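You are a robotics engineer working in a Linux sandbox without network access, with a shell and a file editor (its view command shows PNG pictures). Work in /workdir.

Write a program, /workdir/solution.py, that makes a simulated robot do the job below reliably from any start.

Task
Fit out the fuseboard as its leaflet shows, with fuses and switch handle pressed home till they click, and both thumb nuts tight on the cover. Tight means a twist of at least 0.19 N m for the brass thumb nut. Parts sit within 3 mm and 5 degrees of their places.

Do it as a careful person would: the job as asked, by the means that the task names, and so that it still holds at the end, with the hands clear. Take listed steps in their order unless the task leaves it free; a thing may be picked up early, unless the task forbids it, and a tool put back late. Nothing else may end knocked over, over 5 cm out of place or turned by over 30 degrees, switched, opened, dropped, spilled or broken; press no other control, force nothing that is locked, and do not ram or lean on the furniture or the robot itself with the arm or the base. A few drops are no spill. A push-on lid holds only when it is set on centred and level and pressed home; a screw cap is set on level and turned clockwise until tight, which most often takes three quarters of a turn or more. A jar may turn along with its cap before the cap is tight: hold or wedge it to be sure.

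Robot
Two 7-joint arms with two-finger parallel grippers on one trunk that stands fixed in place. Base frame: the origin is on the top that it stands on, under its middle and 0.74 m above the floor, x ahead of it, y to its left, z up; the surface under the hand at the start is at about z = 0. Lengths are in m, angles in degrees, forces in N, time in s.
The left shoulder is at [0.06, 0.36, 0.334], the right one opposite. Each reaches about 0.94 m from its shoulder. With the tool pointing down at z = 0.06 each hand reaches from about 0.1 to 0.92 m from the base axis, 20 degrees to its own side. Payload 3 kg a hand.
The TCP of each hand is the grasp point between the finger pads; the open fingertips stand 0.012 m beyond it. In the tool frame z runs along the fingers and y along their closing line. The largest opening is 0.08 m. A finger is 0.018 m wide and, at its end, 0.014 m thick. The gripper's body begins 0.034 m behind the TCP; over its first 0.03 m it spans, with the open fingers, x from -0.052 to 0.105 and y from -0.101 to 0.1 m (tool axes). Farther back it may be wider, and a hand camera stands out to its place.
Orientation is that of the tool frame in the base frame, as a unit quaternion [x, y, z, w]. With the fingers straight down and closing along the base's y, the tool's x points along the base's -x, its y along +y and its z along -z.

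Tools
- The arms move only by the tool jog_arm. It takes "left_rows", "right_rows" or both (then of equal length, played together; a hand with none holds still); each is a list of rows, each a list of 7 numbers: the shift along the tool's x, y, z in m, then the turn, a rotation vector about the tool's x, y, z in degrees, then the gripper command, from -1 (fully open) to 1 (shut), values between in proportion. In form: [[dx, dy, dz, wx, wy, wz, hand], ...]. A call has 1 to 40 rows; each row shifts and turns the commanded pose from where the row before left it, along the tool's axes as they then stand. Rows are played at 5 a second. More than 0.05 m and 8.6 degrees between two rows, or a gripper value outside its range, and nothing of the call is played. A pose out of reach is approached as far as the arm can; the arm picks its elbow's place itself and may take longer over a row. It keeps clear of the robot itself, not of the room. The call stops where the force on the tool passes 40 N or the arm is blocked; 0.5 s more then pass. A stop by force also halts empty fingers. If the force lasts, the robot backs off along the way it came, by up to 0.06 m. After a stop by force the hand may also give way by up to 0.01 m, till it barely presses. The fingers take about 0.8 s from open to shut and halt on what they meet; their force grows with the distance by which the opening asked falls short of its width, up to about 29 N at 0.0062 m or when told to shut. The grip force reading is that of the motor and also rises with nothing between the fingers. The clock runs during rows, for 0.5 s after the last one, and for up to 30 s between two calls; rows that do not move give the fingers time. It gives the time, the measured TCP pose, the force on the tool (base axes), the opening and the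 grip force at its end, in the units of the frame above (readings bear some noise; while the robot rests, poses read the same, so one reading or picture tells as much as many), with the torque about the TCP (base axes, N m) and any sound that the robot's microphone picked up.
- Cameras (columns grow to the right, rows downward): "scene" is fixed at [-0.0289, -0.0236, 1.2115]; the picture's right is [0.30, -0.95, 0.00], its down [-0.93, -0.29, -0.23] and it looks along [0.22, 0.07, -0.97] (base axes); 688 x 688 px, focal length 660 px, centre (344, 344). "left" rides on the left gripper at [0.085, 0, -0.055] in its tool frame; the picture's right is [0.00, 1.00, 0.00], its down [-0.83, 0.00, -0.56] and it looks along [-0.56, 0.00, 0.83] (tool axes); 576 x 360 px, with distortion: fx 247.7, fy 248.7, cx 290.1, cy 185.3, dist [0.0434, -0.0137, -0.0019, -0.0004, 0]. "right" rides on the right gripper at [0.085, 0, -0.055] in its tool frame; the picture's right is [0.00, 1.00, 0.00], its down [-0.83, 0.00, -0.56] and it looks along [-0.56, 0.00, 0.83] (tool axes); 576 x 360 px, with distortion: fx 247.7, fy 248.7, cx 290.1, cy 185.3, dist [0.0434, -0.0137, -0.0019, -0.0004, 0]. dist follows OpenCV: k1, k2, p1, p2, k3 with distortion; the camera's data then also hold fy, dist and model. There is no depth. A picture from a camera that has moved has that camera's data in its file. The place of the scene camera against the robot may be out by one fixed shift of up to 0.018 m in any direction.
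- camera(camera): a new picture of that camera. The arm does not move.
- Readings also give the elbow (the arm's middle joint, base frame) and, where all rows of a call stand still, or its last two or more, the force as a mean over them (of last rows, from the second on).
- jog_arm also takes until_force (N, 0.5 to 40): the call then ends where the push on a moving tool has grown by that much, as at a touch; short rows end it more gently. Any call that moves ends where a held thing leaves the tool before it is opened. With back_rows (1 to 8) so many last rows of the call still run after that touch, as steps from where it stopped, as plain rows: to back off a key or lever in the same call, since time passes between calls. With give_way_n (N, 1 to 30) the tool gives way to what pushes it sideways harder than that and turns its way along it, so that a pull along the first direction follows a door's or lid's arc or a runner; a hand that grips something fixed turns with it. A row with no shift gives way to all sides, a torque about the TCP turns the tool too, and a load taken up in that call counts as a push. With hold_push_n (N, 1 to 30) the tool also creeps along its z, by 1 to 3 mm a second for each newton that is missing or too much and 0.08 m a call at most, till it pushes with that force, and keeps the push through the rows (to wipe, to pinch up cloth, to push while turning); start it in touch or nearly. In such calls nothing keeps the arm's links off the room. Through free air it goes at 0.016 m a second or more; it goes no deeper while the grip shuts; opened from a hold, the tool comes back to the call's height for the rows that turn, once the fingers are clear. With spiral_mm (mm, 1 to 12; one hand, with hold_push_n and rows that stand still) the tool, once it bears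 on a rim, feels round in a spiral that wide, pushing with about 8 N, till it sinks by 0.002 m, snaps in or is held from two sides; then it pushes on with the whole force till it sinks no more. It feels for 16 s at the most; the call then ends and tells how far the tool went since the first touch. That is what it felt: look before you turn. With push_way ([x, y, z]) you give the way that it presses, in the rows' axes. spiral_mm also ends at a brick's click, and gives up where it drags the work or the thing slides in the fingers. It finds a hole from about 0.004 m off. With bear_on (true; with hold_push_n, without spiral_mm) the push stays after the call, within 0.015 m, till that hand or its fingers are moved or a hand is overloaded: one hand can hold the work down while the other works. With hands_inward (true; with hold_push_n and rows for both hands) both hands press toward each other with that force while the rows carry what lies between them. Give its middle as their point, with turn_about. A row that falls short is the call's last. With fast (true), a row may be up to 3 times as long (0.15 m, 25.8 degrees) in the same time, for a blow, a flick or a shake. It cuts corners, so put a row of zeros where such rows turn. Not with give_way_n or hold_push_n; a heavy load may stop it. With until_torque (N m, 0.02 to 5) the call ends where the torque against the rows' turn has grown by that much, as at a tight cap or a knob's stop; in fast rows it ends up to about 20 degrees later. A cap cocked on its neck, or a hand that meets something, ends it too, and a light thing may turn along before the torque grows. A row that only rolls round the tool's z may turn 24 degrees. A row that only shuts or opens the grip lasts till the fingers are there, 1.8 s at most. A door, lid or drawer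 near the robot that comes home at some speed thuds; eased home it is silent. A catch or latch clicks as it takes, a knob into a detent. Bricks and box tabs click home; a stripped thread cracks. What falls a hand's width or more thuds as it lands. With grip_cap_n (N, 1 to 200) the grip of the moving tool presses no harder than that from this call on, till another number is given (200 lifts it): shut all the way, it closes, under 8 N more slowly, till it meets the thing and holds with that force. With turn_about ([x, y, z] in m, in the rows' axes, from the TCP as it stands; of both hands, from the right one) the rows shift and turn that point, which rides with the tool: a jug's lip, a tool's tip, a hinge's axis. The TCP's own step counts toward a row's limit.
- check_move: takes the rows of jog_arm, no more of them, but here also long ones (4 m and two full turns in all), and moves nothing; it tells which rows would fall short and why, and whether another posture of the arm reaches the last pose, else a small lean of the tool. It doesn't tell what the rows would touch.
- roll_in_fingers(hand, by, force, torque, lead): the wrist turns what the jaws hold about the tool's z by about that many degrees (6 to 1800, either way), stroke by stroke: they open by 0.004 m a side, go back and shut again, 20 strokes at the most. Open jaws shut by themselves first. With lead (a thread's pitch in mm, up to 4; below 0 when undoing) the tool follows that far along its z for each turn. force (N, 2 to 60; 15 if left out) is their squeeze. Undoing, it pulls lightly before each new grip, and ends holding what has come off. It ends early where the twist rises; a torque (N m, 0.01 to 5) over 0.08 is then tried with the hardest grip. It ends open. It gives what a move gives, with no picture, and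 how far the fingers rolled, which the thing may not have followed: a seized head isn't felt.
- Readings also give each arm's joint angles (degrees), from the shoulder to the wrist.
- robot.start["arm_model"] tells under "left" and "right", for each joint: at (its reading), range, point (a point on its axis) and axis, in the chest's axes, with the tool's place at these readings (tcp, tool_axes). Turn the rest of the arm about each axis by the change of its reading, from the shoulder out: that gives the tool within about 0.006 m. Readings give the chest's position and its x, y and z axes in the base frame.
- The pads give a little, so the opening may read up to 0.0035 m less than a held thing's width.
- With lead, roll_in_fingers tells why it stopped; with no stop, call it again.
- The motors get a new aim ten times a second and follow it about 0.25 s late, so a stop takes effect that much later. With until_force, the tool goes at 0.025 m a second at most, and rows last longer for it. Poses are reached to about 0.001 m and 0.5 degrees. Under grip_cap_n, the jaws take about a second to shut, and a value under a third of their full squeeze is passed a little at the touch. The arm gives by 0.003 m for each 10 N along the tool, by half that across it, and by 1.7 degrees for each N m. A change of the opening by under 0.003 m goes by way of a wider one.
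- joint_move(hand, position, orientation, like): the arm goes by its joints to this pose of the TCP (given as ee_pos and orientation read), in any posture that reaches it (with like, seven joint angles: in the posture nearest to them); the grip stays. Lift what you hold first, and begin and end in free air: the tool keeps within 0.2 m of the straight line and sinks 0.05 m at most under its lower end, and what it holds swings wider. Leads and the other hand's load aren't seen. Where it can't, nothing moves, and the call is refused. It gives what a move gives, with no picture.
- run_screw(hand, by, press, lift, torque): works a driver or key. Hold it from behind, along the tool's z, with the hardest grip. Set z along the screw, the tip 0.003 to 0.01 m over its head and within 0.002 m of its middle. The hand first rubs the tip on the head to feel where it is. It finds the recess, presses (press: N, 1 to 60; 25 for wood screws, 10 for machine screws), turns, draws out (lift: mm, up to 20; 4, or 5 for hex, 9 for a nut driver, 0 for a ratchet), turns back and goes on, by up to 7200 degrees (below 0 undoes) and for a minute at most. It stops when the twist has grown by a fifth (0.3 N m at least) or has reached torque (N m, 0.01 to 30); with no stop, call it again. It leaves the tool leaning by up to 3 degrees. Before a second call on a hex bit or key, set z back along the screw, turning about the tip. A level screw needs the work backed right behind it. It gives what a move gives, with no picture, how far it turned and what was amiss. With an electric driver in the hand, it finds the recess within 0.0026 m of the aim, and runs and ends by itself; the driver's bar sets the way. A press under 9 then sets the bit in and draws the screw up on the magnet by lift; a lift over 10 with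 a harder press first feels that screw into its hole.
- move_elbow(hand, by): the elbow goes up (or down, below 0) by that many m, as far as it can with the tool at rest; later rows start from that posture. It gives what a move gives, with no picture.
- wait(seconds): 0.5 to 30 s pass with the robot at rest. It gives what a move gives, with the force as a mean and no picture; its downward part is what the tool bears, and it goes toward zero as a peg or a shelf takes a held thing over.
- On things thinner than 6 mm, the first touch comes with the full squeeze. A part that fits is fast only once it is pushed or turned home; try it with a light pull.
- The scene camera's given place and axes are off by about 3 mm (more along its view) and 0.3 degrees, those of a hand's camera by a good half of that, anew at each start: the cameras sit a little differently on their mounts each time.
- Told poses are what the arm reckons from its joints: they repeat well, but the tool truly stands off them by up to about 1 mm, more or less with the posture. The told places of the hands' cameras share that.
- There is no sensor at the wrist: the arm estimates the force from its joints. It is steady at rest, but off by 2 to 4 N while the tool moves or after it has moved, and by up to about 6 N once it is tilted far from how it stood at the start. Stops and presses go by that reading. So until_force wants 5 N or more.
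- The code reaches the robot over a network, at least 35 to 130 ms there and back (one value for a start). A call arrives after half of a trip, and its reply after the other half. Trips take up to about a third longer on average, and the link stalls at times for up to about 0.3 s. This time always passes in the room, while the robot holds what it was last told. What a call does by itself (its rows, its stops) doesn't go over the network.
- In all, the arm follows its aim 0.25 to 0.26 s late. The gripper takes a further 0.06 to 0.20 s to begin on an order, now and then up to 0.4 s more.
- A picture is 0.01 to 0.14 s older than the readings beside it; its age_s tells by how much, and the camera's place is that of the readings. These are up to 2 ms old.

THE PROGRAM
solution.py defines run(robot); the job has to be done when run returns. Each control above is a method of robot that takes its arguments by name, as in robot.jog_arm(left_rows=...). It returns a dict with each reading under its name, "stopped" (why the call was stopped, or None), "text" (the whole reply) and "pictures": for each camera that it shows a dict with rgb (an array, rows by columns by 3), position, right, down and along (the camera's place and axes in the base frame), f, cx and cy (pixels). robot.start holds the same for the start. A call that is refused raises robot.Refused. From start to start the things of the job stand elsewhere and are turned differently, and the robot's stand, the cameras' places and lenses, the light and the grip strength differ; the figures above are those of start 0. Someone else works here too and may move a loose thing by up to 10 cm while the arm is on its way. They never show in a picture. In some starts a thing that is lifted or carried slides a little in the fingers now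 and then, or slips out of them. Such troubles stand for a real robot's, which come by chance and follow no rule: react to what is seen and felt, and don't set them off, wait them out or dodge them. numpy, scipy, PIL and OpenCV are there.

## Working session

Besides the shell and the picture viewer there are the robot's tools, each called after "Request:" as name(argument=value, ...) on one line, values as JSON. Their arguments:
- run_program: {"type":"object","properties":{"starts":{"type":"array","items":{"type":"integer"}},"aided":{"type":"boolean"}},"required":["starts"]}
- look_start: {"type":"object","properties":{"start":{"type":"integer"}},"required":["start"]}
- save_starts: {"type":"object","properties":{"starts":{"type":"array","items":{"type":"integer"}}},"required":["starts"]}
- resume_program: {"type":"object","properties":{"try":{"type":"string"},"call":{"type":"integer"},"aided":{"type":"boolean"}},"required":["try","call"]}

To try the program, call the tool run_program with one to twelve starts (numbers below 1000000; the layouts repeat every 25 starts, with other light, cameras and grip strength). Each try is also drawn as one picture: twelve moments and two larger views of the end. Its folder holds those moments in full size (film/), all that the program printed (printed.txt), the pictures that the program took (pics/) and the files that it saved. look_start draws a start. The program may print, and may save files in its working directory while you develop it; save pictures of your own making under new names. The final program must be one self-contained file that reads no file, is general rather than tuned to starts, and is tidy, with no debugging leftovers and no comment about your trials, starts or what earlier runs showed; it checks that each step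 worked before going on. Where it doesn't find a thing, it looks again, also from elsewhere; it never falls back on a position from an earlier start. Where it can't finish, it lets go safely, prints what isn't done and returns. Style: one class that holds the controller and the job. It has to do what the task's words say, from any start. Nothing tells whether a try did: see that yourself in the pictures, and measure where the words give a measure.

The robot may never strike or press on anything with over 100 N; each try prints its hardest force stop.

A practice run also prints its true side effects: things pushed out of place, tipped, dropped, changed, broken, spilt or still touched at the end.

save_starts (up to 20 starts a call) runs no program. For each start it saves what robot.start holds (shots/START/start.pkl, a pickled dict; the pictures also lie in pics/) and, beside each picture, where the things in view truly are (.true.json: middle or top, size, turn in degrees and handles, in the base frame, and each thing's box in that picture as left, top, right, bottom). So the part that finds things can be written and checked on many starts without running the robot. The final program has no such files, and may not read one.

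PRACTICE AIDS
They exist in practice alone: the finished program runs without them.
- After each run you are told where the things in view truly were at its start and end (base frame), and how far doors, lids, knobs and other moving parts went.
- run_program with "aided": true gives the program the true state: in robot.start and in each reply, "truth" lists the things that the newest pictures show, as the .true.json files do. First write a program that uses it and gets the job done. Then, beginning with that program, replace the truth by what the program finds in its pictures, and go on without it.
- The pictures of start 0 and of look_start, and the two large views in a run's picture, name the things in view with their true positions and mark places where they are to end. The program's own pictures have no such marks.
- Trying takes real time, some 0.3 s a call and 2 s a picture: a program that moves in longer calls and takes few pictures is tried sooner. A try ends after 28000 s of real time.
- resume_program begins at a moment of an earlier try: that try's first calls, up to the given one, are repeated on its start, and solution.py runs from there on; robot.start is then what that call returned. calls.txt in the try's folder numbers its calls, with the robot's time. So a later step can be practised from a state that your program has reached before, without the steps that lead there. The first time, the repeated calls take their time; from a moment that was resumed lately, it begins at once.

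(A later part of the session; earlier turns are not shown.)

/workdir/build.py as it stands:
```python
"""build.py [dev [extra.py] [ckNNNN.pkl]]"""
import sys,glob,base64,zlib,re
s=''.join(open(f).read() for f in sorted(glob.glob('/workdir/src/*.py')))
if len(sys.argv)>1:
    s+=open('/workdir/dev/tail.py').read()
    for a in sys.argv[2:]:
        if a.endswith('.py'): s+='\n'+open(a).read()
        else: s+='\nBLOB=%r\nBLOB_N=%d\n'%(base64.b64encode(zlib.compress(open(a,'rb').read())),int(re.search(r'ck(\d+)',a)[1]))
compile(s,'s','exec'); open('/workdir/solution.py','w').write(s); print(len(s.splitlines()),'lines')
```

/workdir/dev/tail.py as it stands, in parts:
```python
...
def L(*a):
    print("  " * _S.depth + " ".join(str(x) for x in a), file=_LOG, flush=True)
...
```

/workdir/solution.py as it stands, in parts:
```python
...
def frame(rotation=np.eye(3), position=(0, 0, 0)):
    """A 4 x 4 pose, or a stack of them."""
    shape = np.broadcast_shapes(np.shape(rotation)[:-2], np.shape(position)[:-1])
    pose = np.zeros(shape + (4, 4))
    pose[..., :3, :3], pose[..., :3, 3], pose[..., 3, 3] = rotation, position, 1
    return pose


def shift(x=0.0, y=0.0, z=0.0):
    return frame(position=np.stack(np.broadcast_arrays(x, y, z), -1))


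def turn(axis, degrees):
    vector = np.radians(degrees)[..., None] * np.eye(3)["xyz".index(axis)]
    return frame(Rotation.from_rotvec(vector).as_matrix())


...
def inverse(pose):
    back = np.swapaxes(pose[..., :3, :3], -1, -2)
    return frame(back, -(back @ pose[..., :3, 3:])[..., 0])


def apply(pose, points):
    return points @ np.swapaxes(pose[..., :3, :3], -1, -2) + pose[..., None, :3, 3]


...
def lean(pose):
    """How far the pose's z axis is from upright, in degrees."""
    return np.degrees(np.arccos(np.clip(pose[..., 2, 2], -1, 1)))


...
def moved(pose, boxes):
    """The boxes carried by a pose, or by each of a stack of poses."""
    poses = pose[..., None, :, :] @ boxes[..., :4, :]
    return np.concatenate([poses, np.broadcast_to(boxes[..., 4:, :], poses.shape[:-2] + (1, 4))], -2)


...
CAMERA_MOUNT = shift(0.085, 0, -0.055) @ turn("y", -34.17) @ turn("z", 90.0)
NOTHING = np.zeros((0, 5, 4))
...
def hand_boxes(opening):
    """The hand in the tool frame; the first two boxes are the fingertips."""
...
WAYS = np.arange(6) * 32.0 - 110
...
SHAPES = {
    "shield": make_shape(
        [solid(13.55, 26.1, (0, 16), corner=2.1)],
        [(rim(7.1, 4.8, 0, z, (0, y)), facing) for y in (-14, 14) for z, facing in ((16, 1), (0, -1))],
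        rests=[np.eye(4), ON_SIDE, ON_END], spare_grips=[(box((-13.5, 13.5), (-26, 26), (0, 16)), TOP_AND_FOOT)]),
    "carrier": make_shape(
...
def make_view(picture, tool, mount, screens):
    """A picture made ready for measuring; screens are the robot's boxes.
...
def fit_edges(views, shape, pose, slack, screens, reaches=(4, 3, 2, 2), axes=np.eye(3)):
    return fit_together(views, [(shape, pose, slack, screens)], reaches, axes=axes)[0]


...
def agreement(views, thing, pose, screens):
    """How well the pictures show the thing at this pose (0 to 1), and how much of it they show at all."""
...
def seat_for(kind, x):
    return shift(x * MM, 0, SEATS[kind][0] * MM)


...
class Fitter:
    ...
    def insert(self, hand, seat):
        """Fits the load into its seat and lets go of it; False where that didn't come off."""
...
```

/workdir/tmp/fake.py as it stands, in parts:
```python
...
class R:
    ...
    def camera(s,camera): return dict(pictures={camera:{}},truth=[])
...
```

Request:
run_program(starts=[115,117,120])

```text
start 115: the program ran to its end; ended at 1492 s after 793 calls; force stops 0; side effects: none; picture: runs/049_start115/film.png
truly, at the start (base frame, m): spare fuseboard middle [0.36, -0.101, 0.06], turned -88.0 degrees; blue fuse shield middle [0.424, -0.549, 0.008], turned -97.0 degrees; white fuse shield middle [0.462, -0.358, 0.008], turned 110.0 degrees; green fuse shield middle [0.245, -0.313, 0.008], turned -93.0 degrees; white fuse shield middle [0.562, -0.371, 0.008], turned -55.0 degrees; yellow fuse shield middle [0.513, -0.284, 0.008], turned -102.0 degrees; clear fuse cover middle [0.508, 0.282, 0.033], turned 8.0 degrees; red fuse carrier middle [0.193, 0.145, 0.02], turned -146.0 degrees; blue fuse carrier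 middle [0.514, -0.126, 0.02], turned -179.0 degrees; white fuse carrier middle [0.22, 0.316, 0.02], turned 24.0 degrees; green fuse carrier middle [0.444, 0.131, 0.02], turned 27.0 degrees; white fuse carrier middle [0.416, 0.396, 0.02], turned -1.0 degrees; main switch handle middle [0.195, -0.125, 0.012], turned -24.0 degrees; brass thumb nut middle [0.434, -0.425, 0.007], turned 97.0 degrees; brass thumb nut middle [0.458, -0.474, 0.007], turned -145.0 degrees; fuseboard leaflet middle [0.687, -0.105, 0.133], turned -92.0 degrees
truly, at the end (base frame, m): spare fuseboard middle [0.359, -0.102, 0.06], turned -89.0 degrees; red fuse shield middle [0.357, 0.008, 0.066], turned 91.0 degrees; blue fuse shield middle [0.358, -0.024, 0.066], turned 91.0 degrees; white fuse shield middle [0.359, -0.12, 0.066], turned -89.0 degrees; green fuse shield middle [0.358, -0.088, 0.066], turned -89.0 degrees; white fuse shield middle [0.358, -0.055, 0.066], turned 91.0 degrees; yellow fuse shield middle [0.359, -0.152, 0.066], turned 91.0 degrees; clear fuse cover middle [0.357, -0.072, 0.09], turned -89.0 degrees; red fuse carrier middle [0.357, 0.008, 0.083], turned -90.0 degrees; blue fuse carrier middle [0.357, -0.024, 0.083], turned -90.0 degrees; white fuse carrier middle [0.358, -0.056, 0.083], turned -89.0 degrees; green fuse carrier middle [0.358, -0.088, 0.083], turned 91.0 degrees; white fuse carrier middle [0.359, -0.12, 0.083], turned -89.0 degrees; yellow fuse carrier middle [0.359, -0.153, 0.083], turned -90.0 degrees; main switch handle middle [0.36, -0.232, 0.082], turned 91.0 degrees; brass thumb nut middle [0.357, 0.038, 0.115], turned -177.0 degrees
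truly, parts that move: white pizza box lid flap turns from 90 (shut) to 0 (open) degrees: 0 at the start, 0 to 0 on the way, 0 at the end
The green carrier slipped out of the fingers.
The green carrier slipped out of the fingers.
The fuseboard is fitted out.

start 117: the program ran to its end; ended at 1121 s after 662 calls; force stops 0; side effects: none; picture: runs/049_start117/film.png
truly, at the start (base frame, m): spare fuseboard middle [0.323, 0.111, 0.06], turned -97.0 degrees; red fuse shield middle [0.478, -0.101, 0.008], turned 34.0 degrees; blue fuse shield middle [0.511, -0.006, 0.008], turned -27.0 degrees; white fuse shield middle [0.21, -0.252, 0.008], turned -21.0 degrees; green fuse shield middle [0.596, -0.136, 0.008], turned 180.0 degrees; white fuse shield middle [0.379, -0.192, 0.008], turned 24.0 degrees; yellow fuse shield middle [0.589, -0.222, 0.008], turned -92.0 degrees; clear fuse cover middle [0.477, 0.298, 0.033], turned -92.0 degrees; red fuse carrier middle [0.619, 0.415, 0.02], turned 124.0 degrees; blue fuse carrier middle [0.547, 0.24, 0.02], turned -179.0 degrees; white fuse carrier middle [0.356, 0.396, 0.011], turned -139.0 degrees; green fuse carrier middle [0.192, 0.481, 0.02], turned -63.0 degrees; white fuse carrier middle [0.417, 0.568, 0.02], turned 178.0 degrees; yellow fuse carrier middle [0.361, 0.476, 0.011], turned 103.0 degrees; main switch handle middle [0.495, 0.089, 0.012], turned 165.0 degrees; brass thumb nut middle [0.22, -0.138, 0.007], turned -112.0 degrees
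truly, at the end (base frame, m): spare fuseboard middle [0.323, 0.111, 0.06], turned -97.0 degrees; red fuse shield middle [0.337, 0.22, 0.066], turned -97.0 degrees; blue fuse shield middle [0.333, 0.189, 0.066], turned -97.0 degrees; white fuse shield middle [0.321, 0.093, 0.066], turned 83.0 degrees; green fuse shield middle [0.324, 0.125, 0.066], turned -97.0 degrees; white fuse shield middle [0.329, 0.157, 0.066], turned 82.0 degrees; yellow fuse shield middle [0.317, 0.061, 0.066], turned -97.0 degrees; clear fuse cover middle [0.327, 0.14, 0.091], turned -97.0 degrees; red fuse carrier middle [0.337, 0.22, 0.083], turned 82.0 degrees; blue fuse carrier middle [0.333, 0.189, 0.083], turned -98.0 degrees; white fuse carrier middle [0.32, 0.093, 0.083], turned 83.0 degrees; green fuse carrier middle [0.324, 0.125, 0.083], turned 82.0 degrees; white fuse carrier middle [0.328, 0.157, 0.083], turned 83.0 degrees; yellow fuse carrier middle [0.316, 0.062, 0.083], turned 83.0 degrees; main switch handle middle [0.306, -0.018, 0.082], turned 83.0 degrees; brass thumb nut middle [0.341, 0.25, 0.115], turned -13.0 degrees
The fuseboard is fitted out.

start 120: the program ran to its end; ended at 1088 s after 632 calls; force stops 0; side effects: none; picture: runs/049_start120/film.png
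truly, at the start (base frame, m): spare fuseboard middle [0.285, -0.05, 0.06], turned -90.0 degrees; red fuse shield middle [0.335, -0.469, 0.008], turned -76.0 degrees; white fuse shield middle [0.209, -0.303, 0.008], turned -14.0 degrees; green fuse shield middle [0.316, -0.4, 0.008], turned -174.0 degrees; white fuse shield middle [0.442, -0.094, 0.008], turned -163.0 degrees; yellow fuse shield middle [0.477, -0.184, 0.008], turned -22.0 degrees; clear fuse cover middle [0.342, 0.468, 0.033], turned 178.0 degrees; red fuse carrier middle [0.423, 0.127, 0.02], turned -82.0 degrees; blue fuse carrier middle [0.42, -0.006, 0.02], turned -52.0 degrees; white fuse carrier middle [0.406, 0.258, 0.02], turned -59.0 degrees; yellow fuse carrier middle [0.457, 0.374, 0.02], turned 140.0 degrees; main switch handle middle [0.515, -0.377, 0.012], turned 96.0 degrees; brass thumb nut middle [0.4, -0.378, 0.007], turned 20.0 degrees; brass thumb nut middle [0.151, -0.242, 0.007], turned -111.0 degrees; fuseboard leaflet middle [0.626, 0.032, 0.133], turned -91.0 degrees
truly, at the end (base frame, m): spare fuseboard middle [0.285, -0.05, 0.06], turned -90.0 degrees; red fuse shield middle [0.285, 0.06, 0.066], turned -90.0 degrees; blue fuse shield middle [0.284, 0.028, 0.066], turned 90.0 degrees; white fuse shield middle [0.285, -0.068, 0.066], turned -90.0 degrees; green fuse shield middle [0.284, -0.036, 0.066], turned -90.0 degrees; white fuse shield middle [0.285, -0.004, 0.066], turned -90.0 degrees; yellow fuse shield middle [0.285, -0.1, 0.066], turned 90.0 degrees; clear fuse cover middle [0.285, -0.018, 0.091], turned 90.0 degrees; red fuse carrier middle [0.285, 0.061, 0.083], turned -89.0 degrees; blue fuse carrier middle [0.284, 0.029, 0.083], turned -90.0 degrees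; white fuse carrier middle [0.284, -0.068, 0.083], turned -89.0 degrees; green fuse carrier middle [0.284, -0.035, 0.083], turned 90.0 degrees; white fuse carrier middle [0.285, -0.003, 0.083], turned -90.0 degrees; yellow fuse carrier middle [0.284, -0.1, 0.083], turned 89.0 degrees; main switch handle middle [0.285, -0.18, 0.082], turned -90.0 degrees; brass thumb nut middle [0.285, -0.13, 0.115], turned 50.0 degrees
truly, parts that move: white pizza box lid flap turns from 90 (shut) to 0 (open) degrees: 0 at the start, 0 to 0 on the way, 0 at the end; white pizza box left lid wing turns from 90 (shut) to 0 (open) degrees: 0 at the start, 0 to 0 on the way, 0 at the end
The white shield slipped out of the fingers.
The fuseboard is fitted out.
```

```bash
cd /workdir && cp solution.py tmp/final_v1.py && cmp solution.py runs/049_start120/solution.py && tail -4 runs/048_start108/calls.txt && cat > dev/x_end.py <<'EOF'
def experiment(robot):
    seen = {}
    for cam in ("scene", "left", "right"):
        for t in robot._r.camera(camera=cam)["truth"]:
            if any(k in t["name"] for k in ("fuse", "handle", "nut")): seen[t["name"], tuple(t["centre"])] = t
    for t in seen.values(): L({k: v for k, v in t.items() if k not in ("box", "handles", "size")})
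EOF
python build.py dev dev/x_end.py
```

```text
625 1005.0 s jog_arm
626 1006.0 s jog_arm
627 1007.8 s joint_move
628 1009.6 s joint_move
2064 lines
```

Request:
resume_program(try="048_start108", call=631, aided=true)

```text
refused: call: 1 to 628 in that try
```

```bash
cd /workdir && cp tmp/final_v1.py solution.py; cut -c1-230 runs/050_start108/log.txt
```

```text
cut: runs/050_start108/log.txt: No such file or directory
```

```bash
cd /workdir && python build.py dev dev/x_end.py
```

```text
2064 lines
```

Request:
resume_program(try="048_start108", call=628, aided=true)

```text
start 108: the program ran to its end; ended at 1032 s after 3 calls; force stops 0; side effects: none; picture: runs/050_start108/film.png
truly, at the start (base frame, m): spare fuseboard middle [0.333, 0.148, 0.06], turned -87.0 degrees; red fuse shield middle [0.539, -0.211, 0.008], turned 177.0 degrees; blue fuse shield middle [0.537, -0.005, 0.008], turned -52.0 degrees; white fuse shield middle [0.34, -0.152, 0.008], turned 176.0 degrees; green fuse shield middle [0.417, -0.165, 0.008], turned -127.0 degrees; white fuse shield middle [0.154, 0.098, 0.008], turned 136.0 degrees; yellow fuse shield middle [0.49, -0.346, 0.008], turned 40.0 degrees; clear fuse cover middle [0.514, 0.418, 0.033], turned 176.0 degrees; red fuse carrier middle [0.118, 0.48, 0.02], turned -160.0 degrees; blue fuse carrier middle [0.512, 0.277, 0.02], turned -152.0 degrees; white fuse carrier middle [0.394, 0.524, 0.02], turned -158.0 degrees; green fuse carrier middle [0.078, 0.562, 0.02], turned -142.0 degrees; white fuse carrier middle [0.496, 0.518, 0.02], turned 44.0 degrees; yellow fuse carrier middle [0.173, 0.432, 0.02], turned -164.0 degrees; main switch handle middle [0.518, 0.098, 0.012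], turned 35.0 degrees; brass thumb nut middle [0.181, -0.041, 0.007], turned -60.0 degrees
truly, at the end (base frame, m): spare fuseboard middle [0.333, 0.148, 0.06], turned -87.0 degrees; red fuse shield middle [0.327, 0.258, 0.066], turned 93.0 degrees; blue fuse shield middle [0.329, 0.227, 0.066], turned -87.0 degrees; white fuse shield middle [0.33, 0.195, 0.066], turned -87.0 degrees; green fuse shield middle [0.332, 0.162, 0.066], turned -87.0 degrees; white fuse shield middle [0.334, 0.13, 0.066], turned -87.0 degrees; yellow fuse shield middle [0.336, 0.099, 0.066], turned 93.0 degrees; clear fuse cover middle [0.332, 0.178, 0.091], turned 93.0 degrees; red fuse carrier middle [0.327, 0.258, 0.083], turned 93.0 degrees; blue fuse carrier middle [0.329, 0.225, 0.083], turned -87.0 degrees; white fuse carrier middle [0.334, 0.129, 0.084], turned 93.0 degrees; green fuse carrier middle [0.332, 0.162, 0.083], turned -87.0 degrees; white fuse carrier middle [0.33, 0.194, 0.083], turned -87.0 degrees; yellow fuse carrier middle [0.335, 0.099, 0.083], turned -87.0 degrees; main switch handle middle [0.518, 0.101, 0.012], turned 34.0 degrees; brass thumb nut middle [0.337, 0.068, 0.115], turned -27.0 degrees
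calls 0 clock 1032.3 cpu 2
```

```bash
cd /workdir && cp tmp/final_v1.py solution.py; cut -c1-230 $(ls -d runs/05*_start108 | tail -1)/log.txt
```

```text
/workdir/runs/050_start108
{'name': 'spare fuseboard', 'centre': [0.333, 0.148, 0.06], 'yaw': -87.0, 'tilt': 0, 'foot_top_z': [0.0, 0.119]}
{'name': 'red fuse shield', 'centre': [0.327, 0.258, 0.066], 'yaw': 93.0, 'tilt': 0, 'foot_top_z': [0.058, 0.074]}
{'name': 'blue fuse shield', 'centre': [0.329, 0.227, 0.066], 'yaw': -87.0, 'tilt': 0, 'foot_top_z': [0.058, 0.074]}
{'name': 'clear fuse cover', 'centre': [0.332, 0.178, 0.091], 'yaw': 93.0, 'tilt': 0, 'foot_top_z': [0.058, 0.123]}
{'name': 'red fuse carrier', 'centre': [0.327, 0.258, 0.083], 'yaw': 93.0, 'tilt': 1, 'foot_top_z': [0.063, 0.103]}
{'name': 'blue fuse carrier', 'centre': [0.329, 0.225, 0.083], 'yaw': -87.0, 'tilt': 4, 'foot_top_z': [0.063, 0.104]}
{'name': 'white fuse carrier', 'centre': [0.334, 0.129, 0.084], 'yaw': 93.0, 'tilt': 5, 'foot_top_z': [0.063, 0.104]}
{'name': 'green fuse carrier', 'centre': [0.332, 0.162, 0.083], 'yaw': -87.0, 'tilt': 1, 'foot_top_z': [0.063, 0.103]}
{'name': 'white fuse carrier', 'centre': [0.33, 0.194, 0.083], 'yaw': -87.0, 'tilt': 0, 'foot_top_z': [0.063, 0.102]}
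{'name': 'yellow fuse carrier', 'centre': [0.335, 0.099, 0.083], 'yaw': -87.0, 'tilt': 3, 'foot_top_z': [0.063, 0.103]}
{'name': 'main switch handle', 'centre': [0.518, 0.101, 0.012], 'yaw': 34.0, 'tilt': 0, 'foot_top_z': [0.0, 0.023]}
{'name': 'brass thumb nut', 'centre': [0.337, 0.068, 0.115], 'yaw': -27.0, 'tilt': 0, 'foot_top_z': [0.108, 0.122]}
{'name': 'brass thumb nut', 'centre': [0.326, 0.288, 0.115], 'yaw': 171.0, 'tilt': 0, 'foot_top_z': [0.108, 0.122]}
{'name': 'grooved fuse rest', 'centre': [0.295, 0.49, 0.01], 'yaw': -90.0, 'tilt': 0, 'foot_top_z': [0.0, 0.019]}
{'name': 'white fuse shield', 'centre': [0.33, 0.195, 0.066], 'yaw': -87.0, 'tilt': 0, 'foot_top_z': [0.058, 0.074]}
{'name': 'green fuse shield', 'centre': [0.332, 0.162, 0.066], 'yaw': -87.0, 'tilt': 0, 'foot_top_z': [0.058, 0.074]}
{'name': 'white fuse shield', 'centre': [0.334, 0.13, 0.066], 'yaw': -87.0, 'tilt': 0, 'foot_top_z': [0.058, 0.074]}
{'name': 'yellow fuse shield', 'centre': [0.336, 0.099, 0.066], 'yaw': 93.0, 'tilt': 0, 'foot_top_z': [0.058, 0.074]}
```

```bash
cd /workdir && export OMP_NUM_THREADS=1 OPENBLAS_NUM_THREADS=1; grep -h "is_seated True" runs/*/log.txt | grep carrier | grep -o "tilt [0-9]*" | sort | uniq -c; grep "is_seated True" runs/*/log.txt | grep carrier | grep -E "tilt ([3-9]|[1-9][0-9])" | cut -c1-220 | head -20; grep -h "is_seated True" runs/*/log.txt | grep handle | grep -o "tilt [0-9]*" | sort | uniq -c
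cat > tmp/t31.py <<'EOF'
import sys,json,glob; sys.path.insert(0,'.')
from solution import *
def load(f):
    j=json.load(open(f[:-3]+'json')); j['rgb']=cv2.imread(f)[...,::-1].copy()
    for k in ('position','right','down','along'): j[k]=np.array(j[k])
    told=frame(Rotation.from_matrix(np.column_stack([j['right'],j['down'],j['along']])).as_matrix(),j['position'])
    tool=told@inverse(CAMERA_MOUNT)
    return make_view(j,tool,SimpleNamespace(shifts=[],error=np.eye(4),table=np.full(3,135.)),moved(tool,hand_boxes(.052)[:4]))
run=sys.argv[1]; B=shift(float(sys.argv[2]),float(sys.argv[3]))@turn('z',float(sys.argv[4])); out=[]
paints='red blue white green white yellow'.split()
for f in sorted(glob.glob(f'runs/{run}/pics/*_[lr]*.png')):
    j=json.load(open(f[:-3]+'json')); told=frame(Rotation.from_matrix(np.column_stack([j['right'],j['down'],j['along']])).as_matrix(),j['position'])
    tl=inverse(B)@told@inverse(CAMERA_MOUNT); p=tl[:3,3]*1e3; k=abs(WAYS-p[0]).argmin()
    if abs(WAYS[k]-p[0])<10 and abs(p[1])<10 and 130<p[2]<150:
        v=load(f); b=fit_edges([v],SHAPES['board'],B,[3,3,2,.3,.3,1],NOTHING,(6,5,4,3,2,2))
        e=b@seat_for('carrier',WAYS[k]); c=SimpleNamespace(kind='carrier',paint=paints[k],shape=SHAPES['carrier'])
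        q=fit_edges([v],c.shape,e,[1.5,1.5,1.5,5,5,1.5],NOTHING,(5,4,3,2,2)); d=inverse(e)@q
        print(f.split('/')[-1],k+1,'score %.2f'%agreement([v],c,q,NOTHING)[0],'foot',(d[:3,3]*1e3).round(1),'top',((apply(d,np.array([[0,0,.0388]]))[0]-[0,0,.0388])*1e3).round(1),'rot',Rotation.from_matrix(d[:3,:3]).as_rotvec(degrees=True).round(1),'tool',p.round(1),'%.0f'%lean(tl))
EOF
python tmp/t31.py 048_start108 0.333 0.148 -87; echo; python tmp/t31.py 047_start134 0.31 0.184 -96;  echo; python tmp/t31.py 043_start104 0.287 -0.015 -89
```

```text
     26 tilt 0
     22 tilt 1
     14 tilt 2
      4 tilt 3
      2 tilt 4
      1 tilt 6
runs/021_start1/log.txt:    < is_seated True  <red carrier (285.2 109.0 63.7 y-90.0 l0.0) 0.56>TRUE err [ 0.2  0.  -0.9] yaw -89.0 tilt 3 z [0.063, 0.104]
runs/023_start20/log.txt:    < is_seated True  <red carrier (285.5 59.8 63.7 y90.1 l0.0) 0.47>TRUE err [1.5 0.8 0.1] yaw -89.0 tilt 3 z [0.063, 0.104]
runs/023_start9/log.txt:    < is_seated True  <blue carrier (317.0 261.1 63.7 y84.1 l0.0) 0.71>TRUE err [-0.   1.1  0.1] yaw -96.0 tilt 3 z [0.063, 0.103]
runs/027_start27/log.txt:    < is_seated True  <blue carrier (335.8 -121.8 63.7 y89.9 l0.0) 0.76>TRUE err [ 0.8 -0.8  0.1] yaw -90.0 tilt 3 z [0.063, 0.103]
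runs/027_start29/log.txt:    < is_seated True  <blue carrier (285.6 61.8 63.7 y91.5 l0.0) 0.56>TRUE err [-0.4 -0.2  0.1] yaw -89.0 tilt 4 z [0.063, 0.104]
runs/027_start29/log.txt:    < is_seated True  <yellow carrier (289.3 -65.4 63.7 y-88.4 l0.0) 0.59>TRUE err [ 0.3 -1.4  0.1] yaw -89.0 tilt 4 z [0.063, 0.104]
runs/027_start33/log.txt:    < is_seated True  <yellow carrier (335.0 98.3 63.7 y93.0 l0.0) 0.73>TRUE err [-1.  -1.7 -0.9] yaw -87.0 tilt 6 z [0.063, 0.105]
     12 tilt 0
260_right.png 1 score 0.54 foot [-0.3  0.3  1.2] top [ 1.3 -0.8  1.1] rot [ 1.6  2.5 -0.2] tool [-110.7   -0.9  145.6] 179
286_right.png 2 score 0.59 foot [-0.3  0.   1.1] top [ 2.8 -0.4  1. ] rot [ 0.6  4.5 -0.7] tool [-76.7  -0.3 145.7] 178
313_left.png 3 score 0.77 foot [ 1.1 -0.2  0.5] top [-0.4 -0.   0.5] rot [-0.2 -2.1  0.5] tool [-44.2  -0.4 148.3] 169
371_left.png 4 score 0.56 foot [-4.4 -0.1  2. ] top [ 1.1 -0.5  1.6] rot [0.7 8.1 0.3] tool [-12.   -1.9 148. ] 178
396_left.png 5 score 0.80 foot [ 2.3 -0.1  0.2] top [ 0.5 -0.5  0.2] rot [ 0.6 -2.6  0.5] tool [ 20.2  -0.5 147.7] 170

372_right.png 1 score 0.53 foot [ 1.5 -0.2  0.3] top [2.7 0.3 0.3] rot [-0.7  1.8 -0.9] tool [-107.9   -1.6  145.7] 180
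408_left.png 2 score 0.72 foot [ 0.8  0.4 -1.3] top [ 0.4 -0.5 -1.3] rot [ 1.2 -0.6  0.4] tool [-74.9  -1.8 147.9] 160
443_left.png 3 score 0.72 foot [-0.6  0.   1.7] top [ 2.1 -0.2  1.6] rot [0.4 4.  0.1] tool [-41.2  -1.8 148.3] 148
468_left.png 4 score 0.46 foot [-2.1  0.8 -0.2] top [ 1.1 -0.  -0.3] rot [1.2 4.7 0.4] tool [-11.   -1.6 147.1] 170
498_left.png 5 score 0.78 foot [-1.7  0.7  1.3] top [-1.3 -0.1  1.3] rot [1.3 0.7 0.9] tool [ 19.5  -1.5 147.2] 170
522_left.png 6 score 0.56 foot [1.8 0.2 0.1] top [ 0.4 -0.3  0.1] rot [ 0.7 -2.1  0.3] tool [ 50.8  -1.  145.8] 180

253_left.png 1 score 0.59 foot [-0.8  0.2  0.6] top [-1.9 -0.1  0.6] rot [ 0.5 -1.7  0.4] tool [-111.3   -1.   149.6] 178
282_right.png 2 score 0.51 foot [3.  0.3 1.7] top [ 3.7 -0.5  1.7] rot [1.2 0.9 0.5] tool [-75.8   0.2 145.8] 175
332_right.png 3 score 0.72 foot [ 0.2 -0.4  1.3] top [ 1.3 -0.2  1.3] rot [-0.3  1.7 -0.6] tool [-46.8   0.9 145.9] 180
420_right.png 4 score 0.50 foot [1.  0.1 1.1] top [ 1.2 -1.2  1. ] rot [ 1.9  0.3 -0.3] tool [-14.7   0.8 145.5] 179
446_right.png 5 score 0.75 foot [-0.2 -0.   1.5] top [0.9 0.8 1.5] rot [-1.3  1.5 -0.1] tool [ 17.3   2.9 145.3] 178
471_right.png 6 score 0.32 foot [0.7 0.3 1.4] top [ 0.5 -0.5  1.4] rot [ 1.2 -0.3 -1.1] tool [ 45.7   1.9 148.4] 173
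```

```bash
cd /workdir && show(){ n=$(grep -n "is_seated True  <$2 carrier" runs/$1/log.txt | head -1 | cut -d: -f1); sed -n "$((n-42)),${n}p" runs/$1/log.txt | grep -v -E "camera|> measure|> is_seated|way_to" | cut -c1-200; echo; }; show 027_start33 yellow; show 027_start29 yellow; show 027_start29 blue
```

```text
      obs <yellow carrier (374.2 -174.9 -0.0 y0.5 l0.0) 0.87> moved 0.6 0.0  
    #393 t588 jog_a l 4  (373.7 -175.1 76.6 y0.6 l179.8) F [-0.9, -1.0, 0.8] Tz 0.07 w52.4 g0
      obs <yellow carrier (374.4 -174.8 -0.1 y0.2 l0.0) 0.76> moved 0.3 0.3  
    #395 t590 jog_a l 9 uf9 (374.4 -175.0 36.6 y0.1 l179.8) F [-0.6, -0.4, 1.1] Tz 0.0 w52.4 g0
    #396 t592 jog_a l 1  (374.4 -175.1 36.7 y0.1 l179.9) F [-0.6, -0.6, 0.9] Tz 0.0 w40.5 g24
    #398 t593 jog_a l 2  (374.0 -174.8 56.2 y0.1 l179.8) F [-1.6, 0.2, -1.2] Tz -0.02 w40.5 g24
    #399 t595 jog_a l 5  (373.6 -174.5 184.7 y0.6 l179.8) F [0.7, 0.1, -1.6] Tz 0.09 w40.5 g24
  < fetch True  
  > insert left (50.0 0.0 63.7 y0.0 l0.0)
      #400 t597 joint l   (335.1 98.9 184.6 y92.8 l179.9) F [-0.4, -1.5, 0.5] Tz 0.1 w40.5 g24 [46, -14, -3, 159, -1, 35, -43] off3
    < measure_load <ns>  hold (2.9 0.1 36.5 y-0.1 l173.1) score 0.39 TRUE err [-0.8  1.4  0.4] yaw -87.0 tilt 0 z [0.148, 0.187]
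    < measure_board (332.5 148.4 -0.3 y-87.0 l0.2)  score 0.70
    #403 t599 jog_a l 4  (335.5 99.7 118.8 y93.1 l173.3) F [-0.6, -1.7, 1.4] Tz 0.16 w40.5 g24
    < measure_load <ns>  hold (3.6 0.2 36.4 y-0.1 l171.1) score 0.42 TRUE err [-0.3  1.2 -0.4] yaw -87.0 tilt 7 z [0.081, 0.122]
    < measure_board (332.4 148.2 -1.3 y-87.0 l0.1)  score 0.70
    #405 t600 jog_a l 1  (334.9 99.7 112.1 y93.0 l171.2) F [-1.0, -0.2, 1.4] Tz 0.14 w40.5 g24
    > press_home left (334.8 100.4 98.9 y92.9 l171.1) True
      #406 t602 jog_a l 5 uf7 (334.5 100.4 107.2 y93.0 l171.2) F [-1.1, -0.1, 1.6] Tz 0.09 w40.5 g24 STOP stopped in row 4 (left hand): the force on the tool changed by as much as was asked; the comma
      > feel_for_seat left 18
        #407 t608 jog_a l 3  (334.8 104.1 101.2 y93.2 l170.9) F [-0.9, -0.9, 2.6] Tz 0.14 w40.5 g24 STOP stopped in row 3 (left hand): it sank and bears again, or is held from two sides; the commanded
      < feel_for_seat None  
      #408 t609 jog_a l 3  (334.8 104.1 101.1 y93.2 l170.8) F [-5.6, 0.6, 21.7] Tz 0.0 w40.5 g24
      #409 t610 jog_a l 2  (334.8 103.7 100.4 y93.0 l170.7) F [-7.0, 0.2, 27.9] Tz -0.02 w40.5 g24 HEARD snap
    < press_home True  
    #410 t610 jog_a l 1  (334.8 103.4 100.4 y93.2 l171.0) F [-0.8, -1.8, 2.3] Tz -0.01 w40.5 g25
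    #411 t612 jog_a l 1  (334.8 103.9 100.1 y93.2 l170.6) F [-0.9, -0.9, 1.5] Tz 0.15 w52.4 g0
    #412 t613 jog_a l 3  (334.7 103.9 144.8 y93.2 l170.6) F [-0.9, 0.1, -0.8] Tz -0.08 w52.4 g0
      < measure_board (332.6 148.7 -0.3 y-87.1 l0.3)  score 0.64
    < is_seated True  <yellow carrier (335.0 98.3 63.7 y93.0 l0.0) 0.73>TRUE err [-1.  -1.7 -0.9] yaw -87.0 tilt 6 z [0.063, 0.105]

    #374 t541 jog_a r 1  (288.6 -32.6 185.0 y-88.5 l179.6) F [1.5, 0.5, 0.0] Tz -0.08 w52.4 g0
    #375 t546 joint r   (319.4 208.7 184.8 y74.5 l179.7) F [0.2, 0.4, 0.4] Tz 0.14 w52.4 g0 [62, 23, 4, 110, -2, 47, -188] off5
      obs <yellow carrier (319.2 208.4 0.5 y74.2 l0.0) 0.85> moved 0.4 0.2  
    #378 t547 jog_a r 4  (319.5 208.9 77.8 y74.5 l179.9) F [1.0, 1.7, 0.7] Tz 0.01 w52.4 g0
      obs <yellow carrier (319.4 208.2 0.6 y74.6 l0.0) 0.79> moved 0.3 0.4  
    #380 t550 jog_a r 8 uf9 (319.8 208.1 37.7 y74.5 l179.9) F [0.4, 2.4, 0.1] Tz 0.09 w52.4 g0
    #381 t551 jog_a r 1  (319.8 208.1 37.8 y74.5 l179.9) F [0.4, 2.7, 0.1] Tz 0.1 w40.4 g30
    #383 t552 jog_a r 2  (319.3 208.2 57.4 y74.5 l179.9) F [-0.1, 0.5, -0.1] Tz 0.02 w40.4 g30
    #384 t554 jog_a r 5  (319.2 208.2 184.7 y74.5 l179.9) F [1.0, 2.2, 0.0] Tz 0.03 w40.4 g30
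  < fetch True  
  > insert right (50.0 0.0 63.7 y0.0 l0.0)
      #385 t558 joint r   (289.7 -65.0 184.4 y-88.4 l179.8) F [0.2, 0.8, 0.3] Tz 0.03 w40.4 g30 [52, -15, 0, 160, 0, 35, -40] off1
    < measure_load <ns>  hold (-0.5 0.1 37.3 y-0.2 l179.8) score 0.07 TRUE err [0.6 0.4 0.5] yaw -88.0 tilt 0 z [0.147, 0.186]
    < measure_board (288.0 -15.1 0.3 y-88.4 l0.1)  score 0.63
    #388 t560 jog_a r 4  (290.0 -65.4 120.2 y-88.3 l179.8) F [0.0, 1.5, -0.6] Tz 0.04 w40.4 g30
    < measure_load <ns>  hold (-1.5 0.2 36.5 y-0.2 l175.9) score 0.30 TRUE err [-0.1 -0.4  1.1] yaw -88.0 tilt 0 z [0.083, 0.122]
    < measure_board (287.9 -15.5 0.3 y-88.4 l0.4)  score 0.52
    #390 t561 jog_a r 1  (289.8 -64.1 113.5 y-88.3 l175.5) F [-1.0, 1.3, 0.6] Tz 0.02 w40.4 g30
    > press_home right (290.0 -63.9 100.7 y-88.5 l175.7) True
      #391 t563 jog_a r 5 uf7 (289.7 -63.2 106.5 y-88.5 l175.8) F [-1.4, 2.5, 0.0] Tz 0.07 w40.4 g30 STOP stopped in row 4 (right hand): the force on the tool changed by as much as was asked; the comm
      > feel_for_seat right 18
        #392 t568 jog_a r 3  (289.4 -62.0 101.3 y-89.1 l175.2) F [0.4, 1.1, 1.3] Tz 0.08 w40.4 g30 STOP stopped in row 3 (right hand): it sank and bears again, or is held from two sides; the commanded
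      < feel_for_seat None  
    < press_home True  
    #393 t568 jog_a r 1  (289.4 -62.0 101.3 y-89.1 l175.1) F [0.4, 0.7, 0.7] Tz 0.04 w40.4 g30
    #394 t570 jog_a r 1  (289.4 -62.0 101.2 y-89.0 l175.1) F [0.8, 0.8, 0.7] Tz 0.02 w52.4 g0
    #395 t571 jog_a r 3  (289.4 -62.3 145.9 y-89.0 l175.1) F [1.3, 0.6, -0.4] Tz -0.03 w52.4 g0
      < measure_board (287.8 -15.3 0.5 y-88.4 l0.1)  score 0.61
    < is_seated True  <yellow carrier (289.3 -65.4 63.7 y-88.4 l0.0) 0.59>TRUE err [ 0.3 -1.4  0.1] yaw -89.0 tilt 4 z [0.063, 0.104]

      obs <yellow carrier (318.9 208.5 0.1 y74.9 l0.0) 0.65> moved 0.5 0.5  
      obs <brass nut (404.2 7.0 0.8 y0.2 l0.0) 0.79> moved 0.6 0.0  
    #233 t351 jog_a r 4  (417.7 85.8 77.2 y-25.0 l179.9) F [1.2, 1.0, 1.4] Tz -0.02 w51.6 g0
      obs <blue carrier (417.0 84.9 0.3 y155.2 l0.0) 0.74> moved 0.6 0.4  
      obs <white carrier (473.5 193.7 0.9 y68.5 l0.0) 0.47> moved 0.8 0.2  
      obs <brass nut (404.1 6.8 1.1 y0.2 l0.0) 0.75> moved 0.3 0.0  
    #235 t354 jog_a r 8 uf9 (417.4 85.1 37.6 y-25.0 l179.9) F [0.6, 2.2, 0.3] Tz 0.12 w51.6 g0
    #236 t355 jog_a r 1  (417.3 85.1 37.6 y-25.0 l179.9) F [0.5, 2.3, 0.3] Tz 0.12 w40.4 g30
    #238 t356 jog_a r 2  (417.0 84.5 57.1 y-25.0 l179.8) F [0.7, 1.6, 0.7] Tz 0.05 w40.4 g30
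    #239 t357 jog_a r 5  (417.1 84.8 185.5 y-25.0 l179.8) F [0.8, 0.6, -0.4] Tz 0.04 w40.4 g30
  < fetch True  
  > insert right (-78.0 0.0 63.7 y0.0 l0.0)
      #240 t360 joint r   (286.0 60.5 184.7 y-88.5 l179.7) F [0.4, 0.9, 0.4] Tz 0.06 w40.4 g30 [60, 2, 2, 141, 0, 37, -30] off1
    < measure_load <ns>  hold (1.1 0.1 37.5 y179.9 l175.9) score 0.32 TRUE err [-0.1  0.9 -0.5] yaw -88.0 tilt 0 z [0.147, 0.186]
    < measure_board (288.1 -15.0 0.1 y-88.4 l0.1)  score 0.71
    #243 t362 jog_a r 4  (286.1 61.3 120.4 y-88.5 l175.9) F [0.5, 0.4, 0.6] Tz 0.1 w40.4 g30
    < measure_load <ns>  hold (1.4 0.1 37.4 y179.9 l175.9) score 0.30 TRUE err [0.  0.6 0.4] yaw -88.0 tilt 4 z [0.082, 0.122]
    < measure_board (287.7 -16.1 1.0 y-88.5 l0.9)  score 0.66
    #245 t363 jog_a r 1  (286.5 60.9 115.1 y-88.7 l175.8) F [0.0, 0.6, 1.2] Tz 0.05 w40.4 g30
    > press_home right (287.2 60.8 101.9 y-88.7 l175.9) True
      #246 t365 jog_a r 5 uf7 (286.4 61.0 110.5 y-88.6 l175.9) F [-0.2, 1.8, 0.0] Tz 0.02 w40.4 g31 STOP stopped in row 3 (right hand): the force on the tool changed by as much as was asked; the comma
      > feel_for_seat right 18
        #247 t368 jog_a r 3  (286.4 61.0 101.3 y-88.8 l175.7) F [0.3, 0.8, -1.0] Tz -0.02 w40.4 g30 STOP stopped in row 3 (right hand): it sank and bears again, or is held from two sides; the commande
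      < feel_for_seat None  
    < press_home True  
    #248 t368 jog_a r 1  (286.4 61.0 101.3 y-88.8 l175.7) F [0.0, 0.5, -0.7] Tz -0.01 w40.4 g30
    #249 t370 jog_a r 1  (286.4 60.9 101.3 y-88.8 l175.7) F [0.4, 0.0, -0.4] Tz 0.03 w52.4 g0
    #250 t371 jog_a r 3  (286.7 61.1 146.6 y-88.9 l175.7) F [1.0, 1.1, 0.5] Tz 0.04 w52.4 g0
      < measure_board (288.5 -15.0 0.4 y-88.3 l0.2)  score 0.60
    < is_seated True  <blue carrier (285.6 61.8 63.7 y91.5 l0.0) 0.56>TRUE err [-0.4 -0.2  0.1] yaw -89.0 tilt 4 z [0.063, 0.104]
```

```bash
cd /workdir; cmp solution.py tmp/final_v1.py && echo same; wc -l solution.py; ls runs | tail -15; grep -n "def slide_in_fingers" -A70 solution.py
```

```text
same
1935 solution.py
043_start111
044_start109
045_start109
046_start109
047_start112
047_start114
047_start134
048_start106
048_start108
048_start110
048_start136
049_start115
049_start117
049_start120
050_start108
885:def slide_in_fingers(view, thing):
886-    """How a held thing has slid and swung since its surface was noted, and how well that explains the picture."""
887-    swings = [0, *np.outer([2, 4, 7, 11, 16, 24], [1, -1]).ravel()]
888-    x, z, swing = np.array(list(product(range(-12, 13), range(-8, 17), swings))).T
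889-    tool, slides = view.tool, shift(x * MM, 0, z * MM) @ turn("y", swing)
890-    edges = outline(view, thing.shape, tool @ thing.hold, NOTHING)
891-    pixels = project(view, apply(tool @ slides @ inverse(tool), edges.points))
892-    inner, outer = (sample(view.image, pixels + side * edges.normals) for side in (-1.5, 1.5))
893-    contrast = ((inner - outer) ** 2).sum(-1) * ((pixels > 0) & (pixels < view.extent)).all(-1)
894-    scores = np.average(contrast / (contrast + 0.15 ** 2), 1, edges.lengths * (1 + edges.bounds))
895-    scores += 0.04 * (swing == 0) + 0.04 * (abs(x) + abs(z) + abs(swing) == 0) - 0.003 * np.hypot(x, z)
896-    likely = np.argsort(-scores - (swing == 0) * (np.hypot(x, z) < 1.5))[:250]
897-    points = apply(tool @ slides[likely] @ thing.hold, thing.surface.points.reshape(-1, 3))
898-    pairs = project(view, points).reshape(len(likely), len(thing.surface.points), 2, 2)
899-    alike = shading(view, pairs) @ thing.surface.shading
900-    best = (scores[likely] + alike).argmax()
901-    return slides[likely[best]], alike[best]
902-
903-
904-# ---------------------------------------------------------------- grasps
905-
906-def crowding(gaps):
907-    """The cost of a hand that comes so near to something."""
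908-    return np.where(gaps < 2.4 * MM, np.inf, 2 * np.maximum(1 - gaps / (8 * MM), 0) ** 2)
909-
910-
911-def grasps_on(shape, pose, pitch, makeshift):
912-    """For each line along which the fingers can close on a thing: tool poses, their costs and the thing's width.
913-
914-    Makeshift grasps use the spare grips too, and may close askew, so that the thing turns into line with the
915-    fingers: span is the opening that clears it before that, and holds say where it is in the fingers afterwards.
916-    """
917-    is_round, own = shape.spin == 0, moved(pose, shape.walls)
918-    for grip in shape.grips:
919-        block, (half_x, half_y, half_z) = pose @ grip.pose, grip.half
920-        closing, width = block[:3, 1], 2 * half_y * MM
921-        if abs(closing[2]) > (0.14 if is_round else 0.3) or grip.spare and not makeshift:
922-            continue
923-        down = unit(closing[2] * closing - [0, 0, 1])
924-        tool = frame(np.column_stack([np.cross(closing, down), closing, down]), block[:3, 3]) @ turn("y", pitch)
925-        across, along = np.mgrid[-9:10:1.5, -18:4:1.5].reshape(2, -1) * MM
926-        tools = tool @ shift(across, 0, along)
927-        x, z = np.mgrid[-1:1:21j, -1:1:13j].reshape(2, -1) * [[4 if is_round else min(half_x, 20) - 1], [half_z - 0.5]]
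928-        face = apply(inverse(tools) @ block, np.column_stack([x, 0 * x, z]) * MM) / MM
929-        touched = (abs(face[..., 0]) <= 9) & (abs(face[..., 2] - 3) <= 9)
930-        area = touched.mean(1) * np.ptp(z) * (20 if is_round else np.ptp(x))
931-        off_centre = touched @ x / np.maximum(touched.sum(1), 1)
932-        costs = 2 * (1 - np.minimum(area, 220) / 220) + (off_centre / 5) ** 2 + (across / (15 * MM)) ** 2 + grip.spare
933-        hand = hand_boxes(width)
934-        costs += crowding(np.minimum(clearance(moved(tools, hand[4:]), own),
935-                                     clearance(moved(tools, hand[:4]), own[grip.jutting]) + 1.5 * MM))
936-        usable = (area > 60) & np.isfinite(costs)
937-        tools, costs = tools[usable], costs[usable]
938-        for skew in (0, 12, -12, 24, -24, 36, -36) if makeshift and not is_round else (0,):
939-            radians = np.radians(abs(skew))
940-            span = width / np.cos(radians) + np.tan(radians) * (0.018 + 0.0003 * abs(pitch))
941-            if usable.any() and span < 0.07:
942-                turned = frame(turn("z", skew)[:3, :3] @ tools[:, :3, :3], tools[:, :3, 3])
943-                tight = clearance(moved(turned, hand_boxes(span + 0.005)), own) < 1 * MM if skew else False
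944-                yield SimpleNamespace(tools=turned, holds=inverse(tools) @ pose, width=width, span=span,
945-                                      costs=np.where(tight, np.inf, costs + (skew != 0) + abs(skew) / 20))
946-
947-
948-# ---------------------------------------------------------------- the job
949-
950-# The steps in the leaflet's order: the kind of part, and where along the board it goes (mm).
951-STEPS = {**{f"the {kind} of way {way}": (kind, x) for kind in ("shield", "carrier") for way, x in enumerate(WAYS, 1)},
952-         "the switch handle": ("handle", 130.0), "the cover": ("cover", np.mean(STUDS)),
953-         "the first thumb nut": ("nut", STUDS[0]), "the second thumb nut": ("nut", STUDS[1])}
954-# Shields and carriers have the colours that the board's label gives for their ways.
955-OWN_PAINTS = {"handle": "orange", "cover": "brown", "nut": "brass"}
```

```bash
cd /workdir; ls runs/050_start108 runs/048_start108; cat runs/050_start108/printed.txt | tail -30; echo ----; cat runs/048_start108/printed.txt; grep -n "slide_in_fingers\|def measure_load" solution.py
```

```text
runs/048_start108:
calls.txt
film
film.png
pics
printed.txt
solution.py

runs/050_start108:
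calls.txt
film
film.png
log.txt
pics
printed.txt
solution.py
calls 0 clock 1032.3 cpu 2
----
The yellow carrier slipped out of the fingers.
The yellow carrier slipped out of the fingers.
The fuseboard is fitted out.
885:def slide_in_fingers(view, thing):
1612:    def measure_load(self, hand):
1615:        slide, thing.score = slide_in_fingers(view, thing)
```

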